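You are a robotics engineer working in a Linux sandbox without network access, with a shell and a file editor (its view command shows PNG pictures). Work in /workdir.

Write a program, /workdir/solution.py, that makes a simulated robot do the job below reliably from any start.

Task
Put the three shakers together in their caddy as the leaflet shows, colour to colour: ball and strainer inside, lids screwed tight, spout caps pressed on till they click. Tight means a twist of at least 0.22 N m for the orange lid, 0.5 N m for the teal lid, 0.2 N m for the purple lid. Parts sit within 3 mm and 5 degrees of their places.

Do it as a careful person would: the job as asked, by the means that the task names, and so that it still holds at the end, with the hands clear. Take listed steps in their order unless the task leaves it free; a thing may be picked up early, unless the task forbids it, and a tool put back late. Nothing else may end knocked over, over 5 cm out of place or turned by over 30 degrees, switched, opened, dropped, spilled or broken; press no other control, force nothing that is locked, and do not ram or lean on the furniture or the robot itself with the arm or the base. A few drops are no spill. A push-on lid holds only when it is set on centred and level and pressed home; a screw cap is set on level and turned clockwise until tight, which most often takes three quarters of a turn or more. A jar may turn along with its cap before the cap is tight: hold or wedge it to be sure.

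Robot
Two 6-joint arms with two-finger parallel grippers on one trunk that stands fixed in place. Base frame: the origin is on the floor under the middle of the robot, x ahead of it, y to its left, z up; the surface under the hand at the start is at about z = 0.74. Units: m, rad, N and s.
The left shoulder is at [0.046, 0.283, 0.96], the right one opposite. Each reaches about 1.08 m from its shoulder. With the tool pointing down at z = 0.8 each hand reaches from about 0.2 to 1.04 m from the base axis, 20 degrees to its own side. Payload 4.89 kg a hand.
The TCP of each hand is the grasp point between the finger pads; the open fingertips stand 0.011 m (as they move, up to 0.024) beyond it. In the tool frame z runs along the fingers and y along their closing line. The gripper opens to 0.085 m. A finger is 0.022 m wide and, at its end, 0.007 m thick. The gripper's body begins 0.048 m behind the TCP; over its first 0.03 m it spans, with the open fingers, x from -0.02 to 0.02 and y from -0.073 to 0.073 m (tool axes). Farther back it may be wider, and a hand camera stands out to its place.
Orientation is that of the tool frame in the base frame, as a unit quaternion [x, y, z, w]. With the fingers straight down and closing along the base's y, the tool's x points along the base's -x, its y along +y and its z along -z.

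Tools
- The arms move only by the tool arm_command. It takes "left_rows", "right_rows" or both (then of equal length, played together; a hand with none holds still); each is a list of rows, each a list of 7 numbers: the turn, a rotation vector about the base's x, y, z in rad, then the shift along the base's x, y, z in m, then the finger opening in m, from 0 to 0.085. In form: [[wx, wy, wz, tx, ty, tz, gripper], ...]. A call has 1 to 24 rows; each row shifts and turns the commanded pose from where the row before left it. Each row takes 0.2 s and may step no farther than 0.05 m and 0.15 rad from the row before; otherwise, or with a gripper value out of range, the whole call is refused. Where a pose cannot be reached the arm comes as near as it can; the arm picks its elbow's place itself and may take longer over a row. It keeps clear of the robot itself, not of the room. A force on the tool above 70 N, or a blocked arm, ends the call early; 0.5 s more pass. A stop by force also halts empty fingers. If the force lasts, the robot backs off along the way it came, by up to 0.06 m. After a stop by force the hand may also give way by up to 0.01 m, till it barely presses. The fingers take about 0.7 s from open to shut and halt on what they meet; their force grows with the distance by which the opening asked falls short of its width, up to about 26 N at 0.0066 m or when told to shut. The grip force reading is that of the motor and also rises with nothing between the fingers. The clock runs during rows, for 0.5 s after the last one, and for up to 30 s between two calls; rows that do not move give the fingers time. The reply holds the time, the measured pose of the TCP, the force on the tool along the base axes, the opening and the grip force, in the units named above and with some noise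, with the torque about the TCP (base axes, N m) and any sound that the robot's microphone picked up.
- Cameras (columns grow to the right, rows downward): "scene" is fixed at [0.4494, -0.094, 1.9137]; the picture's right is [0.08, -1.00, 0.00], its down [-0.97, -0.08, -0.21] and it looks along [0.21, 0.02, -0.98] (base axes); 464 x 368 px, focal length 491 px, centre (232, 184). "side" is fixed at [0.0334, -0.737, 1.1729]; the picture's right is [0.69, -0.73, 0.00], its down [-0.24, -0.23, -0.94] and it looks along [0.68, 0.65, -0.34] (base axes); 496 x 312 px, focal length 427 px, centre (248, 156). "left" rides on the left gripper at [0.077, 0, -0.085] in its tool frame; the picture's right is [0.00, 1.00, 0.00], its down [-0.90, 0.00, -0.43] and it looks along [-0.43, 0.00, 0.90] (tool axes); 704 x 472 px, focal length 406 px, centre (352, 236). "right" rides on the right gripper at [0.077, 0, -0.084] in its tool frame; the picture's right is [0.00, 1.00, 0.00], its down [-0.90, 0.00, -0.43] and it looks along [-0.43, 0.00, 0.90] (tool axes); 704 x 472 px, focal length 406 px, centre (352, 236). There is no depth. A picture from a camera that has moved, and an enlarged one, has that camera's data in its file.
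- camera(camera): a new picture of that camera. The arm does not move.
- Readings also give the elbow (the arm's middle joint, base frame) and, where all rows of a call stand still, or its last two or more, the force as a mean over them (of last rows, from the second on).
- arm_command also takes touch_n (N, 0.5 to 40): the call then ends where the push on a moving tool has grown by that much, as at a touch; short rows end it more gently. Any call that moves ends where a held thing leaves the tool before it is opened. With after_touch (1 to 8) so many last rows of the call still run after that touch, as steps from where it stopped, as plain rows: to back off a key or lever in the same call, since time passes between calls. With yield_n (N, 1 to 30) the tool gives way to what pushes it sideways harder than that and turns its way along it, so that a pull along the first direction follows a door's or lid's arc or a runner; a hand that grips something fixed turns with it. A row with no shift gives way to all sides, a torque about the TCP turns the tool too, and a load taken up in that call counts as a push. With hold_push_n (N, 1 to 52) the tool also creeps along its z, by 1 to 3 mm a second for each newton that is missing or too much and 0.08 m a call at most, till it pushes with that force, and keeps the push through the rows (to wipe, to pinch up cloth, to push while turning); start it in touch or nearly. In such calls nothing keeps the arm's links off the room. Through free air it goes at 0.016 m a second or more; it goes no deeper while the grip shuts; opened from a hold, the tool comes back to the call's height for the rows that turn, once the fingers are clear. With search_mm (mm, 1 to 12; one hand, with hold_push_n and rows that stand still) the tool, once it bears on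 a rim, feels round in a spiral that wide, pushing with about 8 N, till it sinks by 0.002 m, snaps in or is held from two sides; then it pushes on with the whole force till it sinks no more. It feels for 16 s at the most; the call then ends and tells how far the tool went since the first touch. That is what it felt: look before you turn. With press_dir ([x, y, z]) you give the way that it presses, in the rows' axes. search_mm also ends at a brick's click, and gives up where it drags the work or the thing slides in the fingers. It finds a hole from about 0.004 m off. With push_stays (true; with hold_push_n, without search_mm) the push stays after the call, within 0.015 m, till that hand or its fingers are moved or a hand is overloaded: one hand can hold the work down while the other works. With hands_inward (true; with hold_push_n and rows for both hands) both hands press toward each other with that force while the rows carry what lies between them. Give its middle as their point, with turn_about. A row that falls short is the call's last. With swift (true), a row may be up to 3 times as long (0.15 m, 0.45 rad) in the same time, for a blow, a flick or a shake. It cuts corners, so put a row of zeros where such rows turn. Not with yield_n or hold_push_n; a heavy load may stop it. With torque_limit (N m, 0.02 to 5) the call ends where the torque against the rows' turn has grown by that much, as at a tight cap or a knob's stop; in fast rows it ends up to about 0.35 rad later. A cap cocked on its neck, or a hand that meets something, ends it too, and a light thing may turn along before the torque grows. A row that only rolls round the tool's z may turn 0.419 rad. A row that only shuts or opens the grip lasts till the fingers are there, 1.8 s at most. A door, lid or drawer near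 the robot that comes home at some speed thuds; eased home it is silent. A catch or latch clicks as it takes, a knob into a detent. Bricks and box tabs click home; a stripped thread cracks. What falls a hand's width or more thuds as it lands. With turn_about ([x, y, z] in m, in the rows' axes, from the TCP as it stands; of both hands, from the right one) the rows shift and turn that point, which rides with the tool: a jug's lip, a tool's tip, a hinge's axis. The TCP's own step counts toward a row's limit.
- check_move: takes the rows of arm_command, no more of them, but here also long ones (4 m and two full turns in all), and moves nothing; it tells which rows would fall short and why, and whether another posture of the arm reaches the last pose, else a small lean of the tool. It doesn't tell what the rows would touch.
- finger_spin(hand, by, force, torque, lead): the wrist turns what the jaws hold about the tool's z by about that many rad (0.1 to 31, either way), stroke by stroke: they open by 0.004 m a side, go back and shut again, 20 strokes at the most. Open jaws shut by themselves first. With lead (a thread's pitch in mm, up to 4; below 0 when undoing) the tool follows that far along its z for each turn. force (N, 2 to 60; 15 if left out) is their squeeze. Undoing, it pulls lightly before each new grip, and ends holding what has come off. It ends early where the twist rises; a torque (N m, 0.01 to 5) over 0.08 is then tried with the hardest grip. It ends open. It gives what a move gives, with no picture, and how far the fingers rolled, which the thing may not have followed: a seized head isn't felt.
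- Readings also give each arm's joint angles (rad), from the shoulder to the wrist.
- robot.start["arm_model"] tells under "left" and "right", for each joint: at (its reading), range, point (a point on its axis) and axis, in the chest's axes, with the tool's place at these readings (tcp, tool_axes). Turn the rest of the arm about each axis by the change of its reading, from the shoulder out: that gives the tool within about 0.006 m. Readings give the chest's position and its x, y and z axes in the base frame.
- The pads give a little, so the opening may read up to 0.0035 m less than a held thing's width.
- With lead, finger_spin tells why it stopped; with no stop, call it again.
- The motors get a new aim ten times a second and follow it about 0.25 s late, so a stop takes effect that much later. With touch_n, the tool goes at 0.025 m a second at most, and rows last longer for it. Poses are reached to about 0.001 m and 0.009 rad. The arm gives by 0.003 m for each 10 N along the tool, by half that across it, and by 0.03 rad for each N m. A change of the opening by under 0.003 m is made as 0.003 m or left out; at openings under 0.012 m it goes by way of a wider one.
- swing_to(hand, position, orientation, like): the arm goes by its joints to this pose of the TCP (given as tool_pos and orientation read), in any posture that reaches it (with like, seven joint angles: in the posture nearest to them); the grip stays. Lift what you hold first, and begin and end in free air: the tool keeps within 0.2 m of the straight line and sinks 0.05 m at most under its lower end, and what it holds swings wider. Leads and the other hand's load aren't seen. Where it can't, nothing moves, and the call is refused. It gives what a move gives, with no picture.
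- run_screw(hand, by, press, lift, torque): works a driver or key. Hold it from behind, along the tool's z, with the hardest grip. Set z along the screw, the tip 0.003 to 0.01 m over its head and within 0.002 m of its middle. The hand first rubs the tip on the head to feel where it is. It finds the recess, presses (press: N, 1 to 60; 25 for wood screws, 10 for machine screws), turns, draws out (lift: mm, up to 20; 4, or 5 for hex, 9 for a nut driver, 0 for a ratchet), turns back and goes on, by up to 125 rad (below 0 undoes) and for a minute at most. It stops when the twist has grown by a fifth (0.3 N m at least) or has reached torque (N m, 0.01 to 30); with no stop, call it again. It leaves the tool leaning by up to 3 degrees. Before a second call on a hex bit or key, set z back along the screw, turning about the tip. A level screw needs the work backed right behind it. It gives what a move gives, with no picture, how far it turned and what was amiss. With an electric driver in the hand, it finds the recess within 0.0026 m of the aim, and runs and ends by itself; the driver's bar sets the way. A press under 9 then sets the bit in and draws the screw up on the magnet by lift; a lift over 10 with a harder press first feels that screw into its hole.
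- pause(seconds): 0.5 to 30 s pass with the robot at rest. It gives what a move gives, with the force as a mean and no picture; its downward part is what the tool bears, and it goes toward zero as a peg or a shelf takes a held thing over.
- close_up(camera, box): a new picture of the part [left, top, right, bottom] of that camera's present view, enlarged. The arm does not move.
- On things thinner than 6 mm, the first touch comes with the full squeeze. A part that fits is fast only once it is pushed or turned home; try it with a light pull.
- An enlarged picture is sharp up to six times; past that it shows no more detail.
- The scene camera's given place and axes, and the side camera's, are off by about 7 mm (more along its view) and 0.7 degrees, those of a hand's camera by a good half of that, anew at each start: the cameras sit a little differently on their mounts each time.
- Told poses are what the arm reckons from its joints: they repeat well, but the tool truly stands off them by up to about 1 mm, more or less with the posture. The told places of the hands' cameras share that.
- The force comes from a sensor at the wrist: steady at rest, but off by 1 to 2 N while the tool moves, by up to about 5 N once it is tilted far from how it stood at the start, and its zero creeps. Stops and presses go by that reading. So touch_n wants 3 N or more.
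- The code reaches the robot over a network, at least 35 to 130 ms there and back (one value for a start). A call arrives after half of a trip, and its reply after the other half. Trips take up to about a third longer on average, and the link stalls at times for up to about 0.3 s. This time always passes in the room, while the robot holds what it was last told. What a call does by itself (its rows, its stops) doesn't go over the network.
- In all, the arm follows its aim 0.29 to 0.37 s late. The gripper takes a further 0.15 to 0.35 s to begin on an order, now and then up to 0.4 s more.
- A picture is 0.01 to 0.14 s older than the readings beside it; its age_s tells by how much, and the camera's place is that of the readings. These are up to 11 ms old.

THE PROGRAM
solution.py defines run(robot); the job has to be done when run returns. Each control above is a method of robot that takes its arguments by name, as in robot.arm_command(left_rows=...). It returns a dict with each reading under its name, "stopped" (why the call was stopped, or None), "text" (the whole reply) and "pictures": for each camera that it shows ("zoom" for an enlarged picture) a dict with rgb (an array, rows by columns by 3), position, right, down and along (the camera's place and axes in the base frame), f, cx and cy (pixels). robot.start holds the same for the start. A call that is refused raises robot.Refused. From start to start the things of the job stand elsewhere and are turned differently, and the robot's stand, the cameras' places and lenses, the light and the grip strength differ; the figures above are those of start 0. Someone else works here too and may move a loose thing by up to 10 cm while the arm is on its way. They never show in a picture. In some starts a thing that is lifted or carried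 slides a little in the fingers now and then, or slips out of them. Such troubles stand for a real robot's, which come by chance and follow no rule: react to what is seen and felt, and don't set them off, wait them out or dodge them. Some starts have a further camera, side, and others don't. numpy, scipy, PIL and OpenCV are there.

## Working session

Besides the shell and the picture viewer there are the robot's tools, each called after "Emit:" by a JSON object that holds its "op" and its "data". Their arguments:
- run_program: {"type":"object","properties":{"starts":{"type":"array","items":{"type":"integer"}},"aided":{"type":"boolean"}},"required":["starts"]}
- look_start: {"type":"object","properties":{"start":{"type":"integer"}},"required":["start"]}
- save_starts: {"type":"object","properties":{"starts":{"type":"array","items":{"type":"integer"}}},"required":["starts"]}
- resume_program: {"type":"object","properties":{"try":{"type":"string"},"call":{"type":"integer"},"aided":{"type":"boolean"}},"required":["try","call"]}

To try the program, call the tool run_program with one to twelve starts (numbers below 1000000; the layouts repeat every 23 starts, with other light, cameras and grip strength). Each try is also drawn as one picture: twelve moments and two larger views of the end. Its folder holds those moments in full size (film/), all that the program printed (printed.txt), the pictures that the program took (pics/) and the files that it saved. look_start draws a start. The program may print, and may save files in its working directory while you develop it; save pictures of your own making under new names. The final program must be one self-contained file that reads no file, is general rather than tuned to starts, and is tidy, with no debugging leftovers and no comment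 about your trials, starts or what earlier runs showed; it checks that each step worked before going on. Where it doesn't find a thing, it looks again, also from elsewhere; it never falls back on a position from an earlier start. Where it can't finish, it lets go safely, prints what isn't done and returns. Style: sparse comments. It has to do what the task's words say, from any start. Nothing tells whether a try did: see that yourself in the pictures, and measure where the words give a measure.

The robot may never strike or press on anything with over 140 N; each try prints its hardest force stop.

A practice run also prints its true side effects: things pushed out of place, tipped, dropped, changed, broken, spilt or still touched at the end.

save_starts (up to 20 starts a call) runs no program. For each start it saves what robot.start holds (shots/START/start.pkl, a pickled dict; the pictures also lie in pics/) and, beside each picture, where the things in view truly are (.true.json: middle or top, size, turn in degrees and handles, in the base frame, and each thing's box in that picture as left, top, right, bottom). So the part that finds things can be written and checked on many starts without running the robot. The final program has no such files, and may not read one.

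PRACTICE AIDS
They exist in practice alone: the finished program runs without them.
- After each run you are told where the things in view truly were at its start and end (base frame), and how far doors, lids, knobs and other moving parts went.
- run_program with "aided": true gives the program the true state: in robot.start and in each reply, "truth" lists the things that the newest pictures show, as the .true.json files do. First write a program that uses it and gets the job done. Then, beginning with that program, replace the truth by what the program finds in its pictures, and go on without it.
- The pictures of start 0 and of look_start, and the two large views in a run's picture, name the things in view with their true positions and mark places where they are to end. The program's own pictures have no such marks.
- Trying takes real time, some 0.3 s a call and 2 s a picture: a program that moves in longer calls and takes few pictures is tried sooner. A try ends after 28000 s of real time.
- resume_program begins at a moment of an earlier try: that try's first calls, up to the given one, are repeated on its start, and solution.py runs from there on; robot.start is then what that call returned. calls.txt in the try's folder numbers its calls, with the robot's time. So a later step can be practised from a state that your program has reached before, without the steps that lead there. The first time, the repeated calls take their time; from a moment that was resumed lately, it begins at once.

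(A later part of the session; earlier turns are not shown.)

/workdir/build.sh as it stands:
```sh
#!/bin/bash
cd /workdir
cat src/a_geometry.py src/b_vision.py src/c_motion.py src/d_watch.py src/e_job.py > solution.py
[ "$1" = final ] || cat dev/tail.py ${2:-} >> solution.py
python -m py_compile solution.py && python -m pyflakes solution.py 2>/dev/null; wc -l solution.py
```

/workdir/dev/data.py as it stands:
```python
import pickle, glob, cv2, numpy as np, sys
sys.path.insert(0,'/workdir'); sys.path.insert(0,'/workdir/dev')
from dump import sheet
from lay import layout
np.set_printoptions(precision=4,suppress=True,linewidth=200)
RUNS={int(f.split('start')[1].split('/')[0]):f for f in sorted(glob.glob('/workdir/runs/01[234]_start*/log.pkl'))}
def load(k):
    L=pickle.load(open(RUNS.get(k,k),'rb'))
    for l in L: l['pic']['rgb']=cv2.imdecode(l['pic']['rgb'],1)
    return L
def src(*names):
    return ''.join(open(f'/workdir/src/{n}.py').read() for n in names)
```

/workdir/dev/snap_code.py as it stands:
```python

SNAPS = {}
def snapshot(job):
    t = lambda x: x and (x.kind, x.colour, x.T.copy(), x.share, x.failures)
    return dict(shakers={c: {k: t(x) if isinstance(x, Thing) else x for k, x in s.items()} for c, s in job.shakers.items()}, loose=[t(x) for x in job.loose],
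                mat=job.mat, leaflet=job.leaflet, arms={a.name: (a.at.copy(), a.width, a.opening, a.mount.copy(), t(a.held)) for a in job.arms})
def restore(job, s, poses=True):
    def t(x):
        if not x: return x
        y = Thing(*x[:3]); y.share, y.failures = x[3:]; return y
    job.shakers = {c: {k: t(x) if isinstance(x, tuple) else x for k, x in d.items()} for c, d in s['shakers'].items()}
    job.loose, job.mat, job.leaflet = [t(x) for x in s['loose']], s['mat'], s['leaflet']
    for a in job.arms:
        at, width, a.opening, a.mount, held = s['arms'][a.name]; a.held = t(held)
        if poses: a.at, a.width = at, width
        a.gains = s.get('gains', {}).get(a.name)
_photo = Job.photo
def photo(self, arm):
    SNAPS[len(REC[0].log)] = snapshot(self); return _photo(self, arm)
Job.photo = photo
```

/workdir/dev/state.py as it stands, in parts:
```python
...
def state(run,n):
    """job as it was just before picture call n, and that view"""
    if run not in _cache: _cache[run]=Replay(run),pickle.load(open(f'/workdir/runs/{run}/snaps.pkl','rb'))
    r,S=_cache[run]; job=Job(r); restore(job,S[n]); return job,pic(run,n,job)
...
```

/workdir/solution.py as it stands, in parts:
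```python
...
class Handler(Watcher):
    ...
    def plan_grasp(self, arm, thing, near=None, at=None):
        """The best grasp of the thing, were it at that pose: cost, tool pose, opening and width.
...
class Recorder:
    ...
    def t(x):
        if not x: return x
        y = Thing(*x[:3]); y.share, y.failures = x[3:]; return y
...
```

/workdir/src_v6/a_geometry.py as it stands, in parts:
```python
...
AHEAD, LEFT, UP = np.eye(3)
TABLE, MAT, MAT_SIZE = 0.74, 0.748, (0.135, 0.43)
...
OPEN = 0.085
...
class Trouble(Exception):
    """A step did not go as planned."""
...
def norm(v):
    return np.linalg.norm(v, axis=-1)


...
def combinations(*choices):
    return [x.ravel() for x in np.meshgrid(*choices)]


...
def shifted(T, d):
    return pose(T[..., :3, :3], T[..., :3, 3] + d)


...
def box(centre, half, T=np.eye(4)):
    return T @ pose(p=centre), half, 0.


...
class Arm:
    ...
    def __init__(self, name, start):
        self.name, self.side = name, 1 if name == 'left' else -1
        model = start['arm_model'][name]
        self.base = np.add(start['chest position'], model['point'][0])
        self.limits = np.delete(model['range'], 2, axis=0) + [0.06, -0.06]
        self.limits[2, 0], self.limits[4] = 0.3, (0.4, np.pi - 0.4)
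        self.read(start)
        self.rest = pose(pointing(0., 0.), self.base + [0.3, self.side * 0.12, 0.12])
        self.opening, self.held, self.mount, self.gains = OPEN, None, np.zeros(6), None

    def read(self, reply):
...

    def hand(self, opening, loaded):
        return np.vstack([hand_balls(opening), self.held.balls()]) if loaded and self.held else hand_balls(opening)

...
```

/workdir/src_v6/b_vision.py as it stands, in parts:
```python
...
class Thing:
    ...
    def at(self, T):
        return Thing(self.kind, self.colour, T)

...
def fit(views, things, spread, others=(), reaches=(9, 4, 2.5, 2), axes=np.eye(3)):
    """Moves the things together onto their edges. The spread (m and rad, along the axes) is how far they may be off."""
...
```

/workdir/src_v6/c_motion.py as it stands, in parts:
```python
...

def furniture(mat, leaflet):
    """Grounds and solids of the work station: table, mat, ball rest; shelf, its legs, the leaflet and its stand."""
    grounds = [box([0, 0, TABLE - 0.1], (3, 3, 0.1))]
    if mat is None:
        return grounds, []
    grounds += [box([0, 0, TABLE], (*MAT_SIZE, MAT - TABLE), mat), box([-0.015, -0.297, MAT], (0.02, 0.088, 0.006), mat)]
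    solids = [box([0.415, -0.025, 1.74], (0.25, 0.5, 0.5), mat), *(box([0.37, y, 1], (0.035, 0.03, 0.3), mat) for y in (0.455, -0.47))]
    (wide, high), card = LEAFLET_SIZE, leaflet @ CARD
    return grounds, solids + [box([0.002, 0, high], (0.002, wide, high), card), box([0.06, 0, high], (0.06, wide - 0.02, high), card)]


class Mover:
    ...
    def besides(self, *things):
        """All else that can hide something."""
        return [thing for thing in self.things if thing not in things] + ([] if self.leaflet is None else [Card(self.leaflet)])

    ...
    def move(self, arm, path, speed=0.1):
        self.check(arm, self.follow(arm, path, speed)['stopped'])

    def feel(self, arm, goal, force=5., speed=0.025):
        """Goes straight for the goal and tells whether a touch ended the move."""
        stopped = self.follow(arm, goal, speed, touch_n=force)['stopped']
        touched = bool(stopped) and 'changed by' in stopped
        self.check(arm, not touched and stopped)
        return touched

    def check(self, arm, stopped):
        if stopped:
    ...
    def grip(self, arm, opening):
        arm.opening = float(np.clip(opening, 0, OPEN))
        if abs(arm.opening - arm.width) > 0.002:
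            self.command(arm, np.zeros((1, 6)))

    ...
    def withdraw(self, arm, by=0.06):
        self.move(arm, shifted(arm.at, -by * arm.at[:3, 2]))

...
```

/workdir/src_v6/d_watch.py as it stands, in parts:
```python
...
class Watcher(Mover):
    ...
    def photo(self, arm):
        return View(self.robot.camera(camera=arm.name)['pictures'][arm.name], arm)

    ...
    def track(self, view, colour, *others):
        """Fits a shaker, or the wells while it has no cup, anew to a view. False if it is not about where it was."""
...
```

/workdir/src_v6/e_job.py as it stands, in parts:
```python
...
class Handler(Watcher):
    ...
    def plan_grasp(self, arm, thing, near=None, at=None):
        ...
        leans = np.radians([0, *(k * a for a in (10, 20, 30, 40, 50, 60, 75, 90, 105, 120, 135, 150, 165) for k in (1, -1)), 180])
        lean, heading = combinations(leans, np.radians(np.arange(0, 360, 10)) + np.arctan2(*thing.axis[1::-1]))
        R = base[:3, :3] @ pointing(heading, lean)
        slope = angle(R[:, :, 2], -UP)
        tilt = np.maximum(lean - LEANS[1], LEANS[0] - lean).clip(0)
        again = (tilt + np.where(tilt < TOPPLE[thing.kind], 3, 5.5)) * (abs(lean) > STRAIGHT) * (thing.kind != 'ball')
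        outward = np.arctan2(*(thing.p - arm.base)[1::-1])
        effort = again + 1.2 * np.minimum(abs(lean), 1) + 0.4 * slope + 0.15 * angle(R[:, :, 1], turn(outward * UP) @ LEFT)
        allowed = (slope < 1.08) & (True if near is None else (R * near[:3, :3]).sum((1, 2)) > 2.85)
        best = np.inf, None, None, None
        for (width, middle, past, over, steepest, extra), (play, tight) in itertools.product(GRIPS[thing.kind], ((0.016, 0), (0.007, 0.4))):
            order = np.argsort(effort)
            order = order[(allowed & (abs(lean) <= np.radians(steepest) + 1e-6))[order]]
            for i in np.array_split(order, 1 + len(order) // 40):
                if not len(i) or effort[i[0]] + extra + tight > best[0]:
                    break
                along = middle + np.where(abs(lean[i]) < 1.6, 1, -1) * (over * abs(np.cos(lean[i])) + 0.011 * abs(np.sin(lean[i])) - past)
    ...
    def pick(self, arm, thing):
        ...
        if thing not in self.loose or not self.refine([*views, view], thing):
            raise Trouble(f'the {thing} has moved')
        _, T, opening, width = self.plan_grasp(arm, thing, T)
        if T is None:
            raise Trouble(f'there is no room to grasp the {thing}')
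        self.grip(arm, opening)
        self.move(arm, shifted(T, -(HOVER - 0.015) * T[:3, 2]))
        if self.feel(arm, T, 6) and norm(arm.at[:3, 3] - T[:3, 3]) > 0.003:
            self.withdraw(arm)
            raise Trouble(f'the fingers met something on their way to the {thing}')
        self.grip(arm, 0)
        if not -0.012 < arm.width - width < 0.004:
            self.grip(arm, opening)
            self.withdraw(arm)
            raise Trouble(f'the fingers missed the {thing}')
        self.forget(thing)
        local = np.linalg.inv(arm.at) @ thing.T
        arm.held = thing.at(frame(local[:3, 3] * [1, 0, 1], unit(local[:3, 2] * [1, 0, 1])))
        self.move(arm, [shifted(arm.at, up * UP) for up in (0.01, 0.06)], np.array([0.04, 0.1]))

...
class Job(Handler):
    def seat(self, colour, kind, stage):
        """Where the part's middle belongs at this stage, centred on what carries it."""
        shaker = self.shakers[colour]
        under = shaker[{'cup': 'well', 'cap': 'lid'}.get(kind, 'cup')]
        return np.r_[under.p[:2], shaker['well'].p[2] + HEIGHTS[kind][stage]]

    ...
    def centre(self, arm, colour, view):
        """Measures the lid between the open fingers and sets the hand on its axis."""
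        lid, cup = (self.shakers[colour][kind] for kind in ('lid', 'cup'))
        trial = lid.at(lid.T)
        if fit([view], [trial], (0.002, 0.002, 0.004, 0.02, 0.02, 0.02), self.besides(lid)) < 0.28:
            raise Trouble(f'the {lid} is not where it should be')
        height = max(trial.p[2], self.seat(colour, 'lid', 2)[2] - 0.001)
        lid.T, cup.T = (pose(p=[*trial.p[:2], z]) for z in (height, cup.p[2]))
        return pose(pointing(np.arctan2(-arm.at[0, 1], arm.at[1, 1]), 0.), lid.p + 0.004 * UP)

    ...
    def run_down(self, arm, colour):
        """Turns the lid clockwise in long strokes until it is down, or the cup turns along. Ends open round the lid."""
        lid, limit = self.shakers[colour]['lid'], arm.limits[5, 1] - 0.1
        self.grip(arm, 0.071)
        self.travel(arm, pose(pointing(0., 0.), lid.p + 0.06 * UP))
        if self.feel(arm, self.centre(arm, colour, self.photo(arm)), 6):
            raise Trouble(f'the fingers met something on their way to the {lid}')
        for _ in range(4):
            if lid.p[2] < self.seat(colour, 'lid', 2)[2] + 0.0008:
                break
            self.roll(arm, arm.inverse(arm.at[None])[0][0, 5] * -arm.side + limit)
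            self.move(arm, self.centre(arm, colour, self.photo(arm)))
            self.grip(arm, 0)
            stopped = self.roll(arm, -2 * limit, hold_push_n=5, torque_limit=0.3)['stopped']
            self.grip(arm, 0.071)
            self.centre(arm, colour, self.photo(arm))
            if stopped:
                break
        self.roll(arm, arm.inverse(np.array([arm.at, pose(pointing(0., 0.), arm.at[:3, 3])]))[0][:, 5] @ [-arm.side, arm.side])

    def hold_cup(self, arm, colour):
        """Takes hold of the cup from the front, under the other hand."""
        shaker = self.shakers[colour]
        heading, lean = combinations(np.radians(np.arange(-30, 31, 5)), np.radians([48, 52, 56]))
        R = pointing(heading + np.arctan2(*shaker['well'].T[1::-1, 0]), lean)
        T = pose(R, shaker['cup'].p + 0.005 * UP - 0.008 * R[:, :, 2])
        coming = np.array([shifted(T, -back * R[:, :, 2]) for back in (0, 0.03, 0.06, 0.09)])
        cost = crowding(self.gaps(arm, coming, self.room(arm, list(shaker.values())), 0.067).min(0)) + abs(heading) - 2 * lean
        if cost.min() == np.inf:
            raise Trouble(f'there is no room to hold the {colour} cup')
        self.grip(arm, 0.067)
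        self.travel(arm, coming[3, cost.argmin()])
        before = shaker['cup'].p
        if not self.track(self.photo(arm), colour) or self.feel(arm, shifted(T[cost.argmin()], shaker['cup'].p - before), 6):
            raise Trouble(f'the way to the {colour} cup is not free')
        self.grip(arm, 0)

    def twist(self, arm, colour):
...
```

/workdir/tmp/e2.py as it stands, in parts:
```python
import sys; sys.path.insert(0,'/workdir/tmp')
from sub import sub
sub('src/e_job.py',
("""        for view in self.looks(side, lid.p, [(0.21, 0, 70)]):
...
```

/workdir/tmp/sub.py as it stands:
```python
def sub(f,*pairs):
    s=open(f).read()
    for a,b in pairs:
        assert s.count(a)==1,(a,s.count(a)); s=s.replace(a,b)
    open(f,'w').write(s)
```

```bash
cd /workdir; export OMP_NUM_THREADS=1; cat tmp/sub.py; cat > tmp/e1.py <<'E'
import sys; sys.path.insert(0,'/workdir/tmp')
from sub import sub
sub('src/a_geometry.py',
("""        self.opening, self.held, self.mount, self.gains = OPEN, None, np.zeros(6), None
""","""        self.opening, self.held, self.mount, self.gains, self.misses = OPEN, None, np.zeros(6), None, []
"""),
("""    def hand(self, opening, loaded):
""","""    def wariness(self, R, p):
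        \"\"\"A cost for tool axes like those of earlier reaches toward p that failed.\"\"\"
        return sum(1.5 * np.exp(5 * (R * T[:3, :3]).sum((1, 2)) - 15) for T in self.misses if norm(T[:3, 3] - p) < 0.06)

    def hand(self, opening, loaded):
"""))
sub('src/c_motion.py',
("""def furniture(mat, leaflet):
    \"\"\"Grounds and solids of the work station: table, mat, ball rest; shelf, its legs, the leaflet and its stand.\"\"\"
    grounds = [box([0, 0, TABLE - 0.1], (3, 3, 0.1))]
    if mat is None:
        return grounds, []
""","""def furniture(mat, leaflet):
    \"\"\"Grounds (table, mat, ball rest) and solids (the robot's trunk, shelf, its legs, the leaflet and its stand).\"\"\"
    grounds, solids = [box([0, 0, TABLE - 0.1], (3, 3, 0.1))], [box([0, 0, 0.7], (0.17, 0.55, 0.107))]
    if mat is None:
        return grounds, solids
"""),
("    solids = [box([0.415","    solids += [box([0.415"),
("""tells whether a touch ended the move.\"\"\"
""","""tells whether a touch, or the end of the arm's reach, cut the move short.\"\"\"
"""),
("""        return touched

""","""        return touched or norm(arm.at[:3, 3] - goal[:3, 3]) > 0.005

"""))
sub('src/e_job.py',
("""        allowed = (slope""","""        effort += arm.wariness(R, thing.p)
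        allowed = (slope"""),
("""            self.withdraw(arm)
            raise Trouble(f'the fingers met something on their way to the {thing}')
        self.grip(arm, 0)
        if not -0.012 < arm.width - width < 0.004:
""","""            arm.misses.append(T)
            self.withdraw(arm)
            raise Trouble(f'the fingers do not get to the {thing}')
        self.grip(arm, 0)
        if not -0.012 < arm.width - width < 0.004:
            arm.misses.append(T)
"""),
("""        trial = lid.at(lid.T)
        if fit([view], [trial], (0.002, 0.002, 0.004, 0.02, 0.02, 0.02), self.besides(lid)) < 0.28:
            raise""","""        trials = {reach: lid.at(lid.T) for reach in (9, 3)}
        for reach, trial in trials.items():
            fit([view], [trial], (0.002, 0.002, 0.004, 0.02, 0.02, 0.02), self.besides(lid), (reach, min(reach, 4), 2.5, 2))
        trial = max(trials.values(), key=lambda trial: trial.share)
        if trial.share < 0.28:
            raise"""),
("""        shaker = self.shakers[colour]
        heading, lean = combinations(np.radians(np.arange(-30, 31, 5))""","""        shaker, cup = self.shakers[colour], self.shakers[colour]['cup']
        heading, lean = combinations(np.radians(np.arange(-30, 31, 5))"""),
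("shaker['cup'].p + 0.005 * UP - 0.008","cup.p + 0.005 * UP - 0.008"),
("""+ abs(heading) - 2 * lean
""","""+ abs(heading) - 2 * lean
        cost += arm.wariness(R, cup.p)
"""),
("""        before = shaker['cup'].p
        if not self.track(self.photo(arm), colour) or self.feel(arm, shifted(T[cost.argmin()], shaker['cup'].p - before), 6):
            raise Trouble(f'the way to the {colour} cup is not free')
        self.grip(arm, 0)
""","""        T, seen = T[cost.argmin()], cup.at(cup.T)
        fit([self.photo(arm)], [seen], (0.004, 0.004, 0.003, 0.02, 0.02, 0.02), self.besides(cup))
        if seen.share < 0.34 or norm(seen.p - cup.p) > 0.008 or self.feel(arm, shifted(T, (seen.p - cup.p) * [1, 1, 0]), 6):
            arm.misses.append(T)
            raise Trouble(f'the fingers do not get to the {cup}')
        self.grip(arm, 0)
        if abs(arm.width - 2 * cup.shape.radius) > 0.01:
            raise Trouble(f'the fingers missed the {cup}')
"""))
E
python tmp/e1.py; sed -i "s/the fingers met something on their way to the {lid}/the fingers do not get to the {lid}/" src/e_job.py; grep -n "do not get" src/e_job.py
cat > tmp/t36.py <<'E'
import pickle,glob,re,numpy as np
D=[];W=[]
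for f in sorted(glob.glob('/workdir/runs/0[23][279]*/log.pkl')):
    L=pickle.load(open(f,'rb')); prev=L[0][2]
    for n,(name,a,r) in enumerate(L[1:],1):
        if name!='arm_command' or not isinstance(r,dict): continue
        h='left' if 'left_rows' in a else 'right'
        if 'touch_n' in a and not r['stopped']:
            d=np.linalg.norm(np.array(prev[h+'_tool_pos'])+np.array(a[h+'_rows'])[:,3:6].sum(0)-r[h+'_tool_pos']); D.append((d,f.split('/')[-2],n))
        if len(a[h+'_rows'])==1 and a[h+'_rows'][0][6]==0 and abs(prev[h+'_gripper_width']-0.067)<0.0006: W.append(r[h+'_gripper_width'])
        prev=r
D.sort(); print(len(D),np.percentile([d[0] for d in D],[50,90,99]),[(round(d[0],4),*d[1:]) for d in D if '70019' not in d[1]][-6:]); print(np.percentile(W,[0,5,50,95,100]))
E
python tmp/t36.py
```

```text
def sub(f,*pairs):
    s=open(f).read()
    for a,b in pairs:
        assert s.count(a)==1,(a,s.count(a)); s=s.replace(a,b)
    open(f,'w').write(s)
115:            raise Trouble(f'the fingers do not get to the {thing}')
343:            raise Trouble(f'the fingers do not get to the {lid}')
374:            raise Trouble(f'the fingers do not get to the {cup}')
417:                    raise Trouble(f'the fingers do not get to the {lid}')
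1254 [0.00073674 0.00133485 0.07796327] [(np.float64(0.002), '032_start70012', 546), (np.float64(0.002), '027_start50007', 559), (np.float64(0.002), '022_start272', 394), (np.float64(0.0022), '032_start70023', 304), (np.float64(0.0024), '022_start261', 606), (np.float64(0.0053), '027_start50007', 126)]
[0.0503 0.0504 0.0517 0.0521 0.0525]
```

```bash
cd /workdir; export OMP_NUM_THREADS=1; cat > tmp/t37.py <<'E'
import sys; sys.path.insert(0,'/workdir/dev')
from state import *
job,v=state('032_start70019',134)
cup=[t for t in job.loose if t.kind=='cup' and t.colour=='teal'][0]; print(cup.p,cup.axis)
for arm in job.arms:
    for k in range(4):
        c,T,o,w=job.plan_grasp(arm,cup); print(arm.name,round(c,2),T is not None and (T[:3,3],T[:3,2],T[:3,0]),o)
        if T is not None: arm.misses.append(T)
E
python tmp/t37.py; ./build.sh; wc -l solution.py
```

```text
[ 0.216  -0.0566  0.7661] [-0.6449  0.7641  0.0161]
left 7.69 (array([ 0.2412, -0.0865,  0.7736]), array([-0.1769,  0.2097, -0.9616]), array([-0.6202,  0.7349,  0.2743])) 0.069
left 8.77 (array([ 0.2444, -0.0919,  0.7712]), array([-0.3694,  0.6281, -0.6849]), array([-0.5426,  0.4526,  0.7077])) 0.069
left 8.82 (array([ 0.2162, -0.0488,  0.7752]), array([-0.3911, -0.3118, -0.8659]), array([-0.6449,  0.7641,  0.0161])) 0.069
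left 9.01 (array([ 0.2401, -0.0874,  0.7734]), array([-0.0486,  0.3177, -0.947 ]), array([ 0.6546, -0.706 , -0.2704])) 0.069
right 7.94 (array([ 0.2412, -0.0865,  0.7736]), array([-0.1769,  0.2097, -0.9616]), array([-0.6202,  0.7349,  0.2743])) 0.069
right 8.02 (array([ 0.2412, -0.0865,  0.7736]), array([-0.1769,  0.2097, -0.9616]), array([ 0.6202, -0.7349, -0.2743])) 0.069
right 9.01 (array([ 0.2162, -0.0488,  0.7752]), array([-0.3911, -0.3118, -0.8659]), array([-0.6449,  0.7641,  0.0161])) 0.069
right 9.06 (array([ 0.246 , -0.0906,  0.7712]), array([-0.557 ,  0.4697, -0.6849]), array([-0.3549,  0.6109,  0.7077])) 0.069
1661 solution.py
1661 solution.py
```

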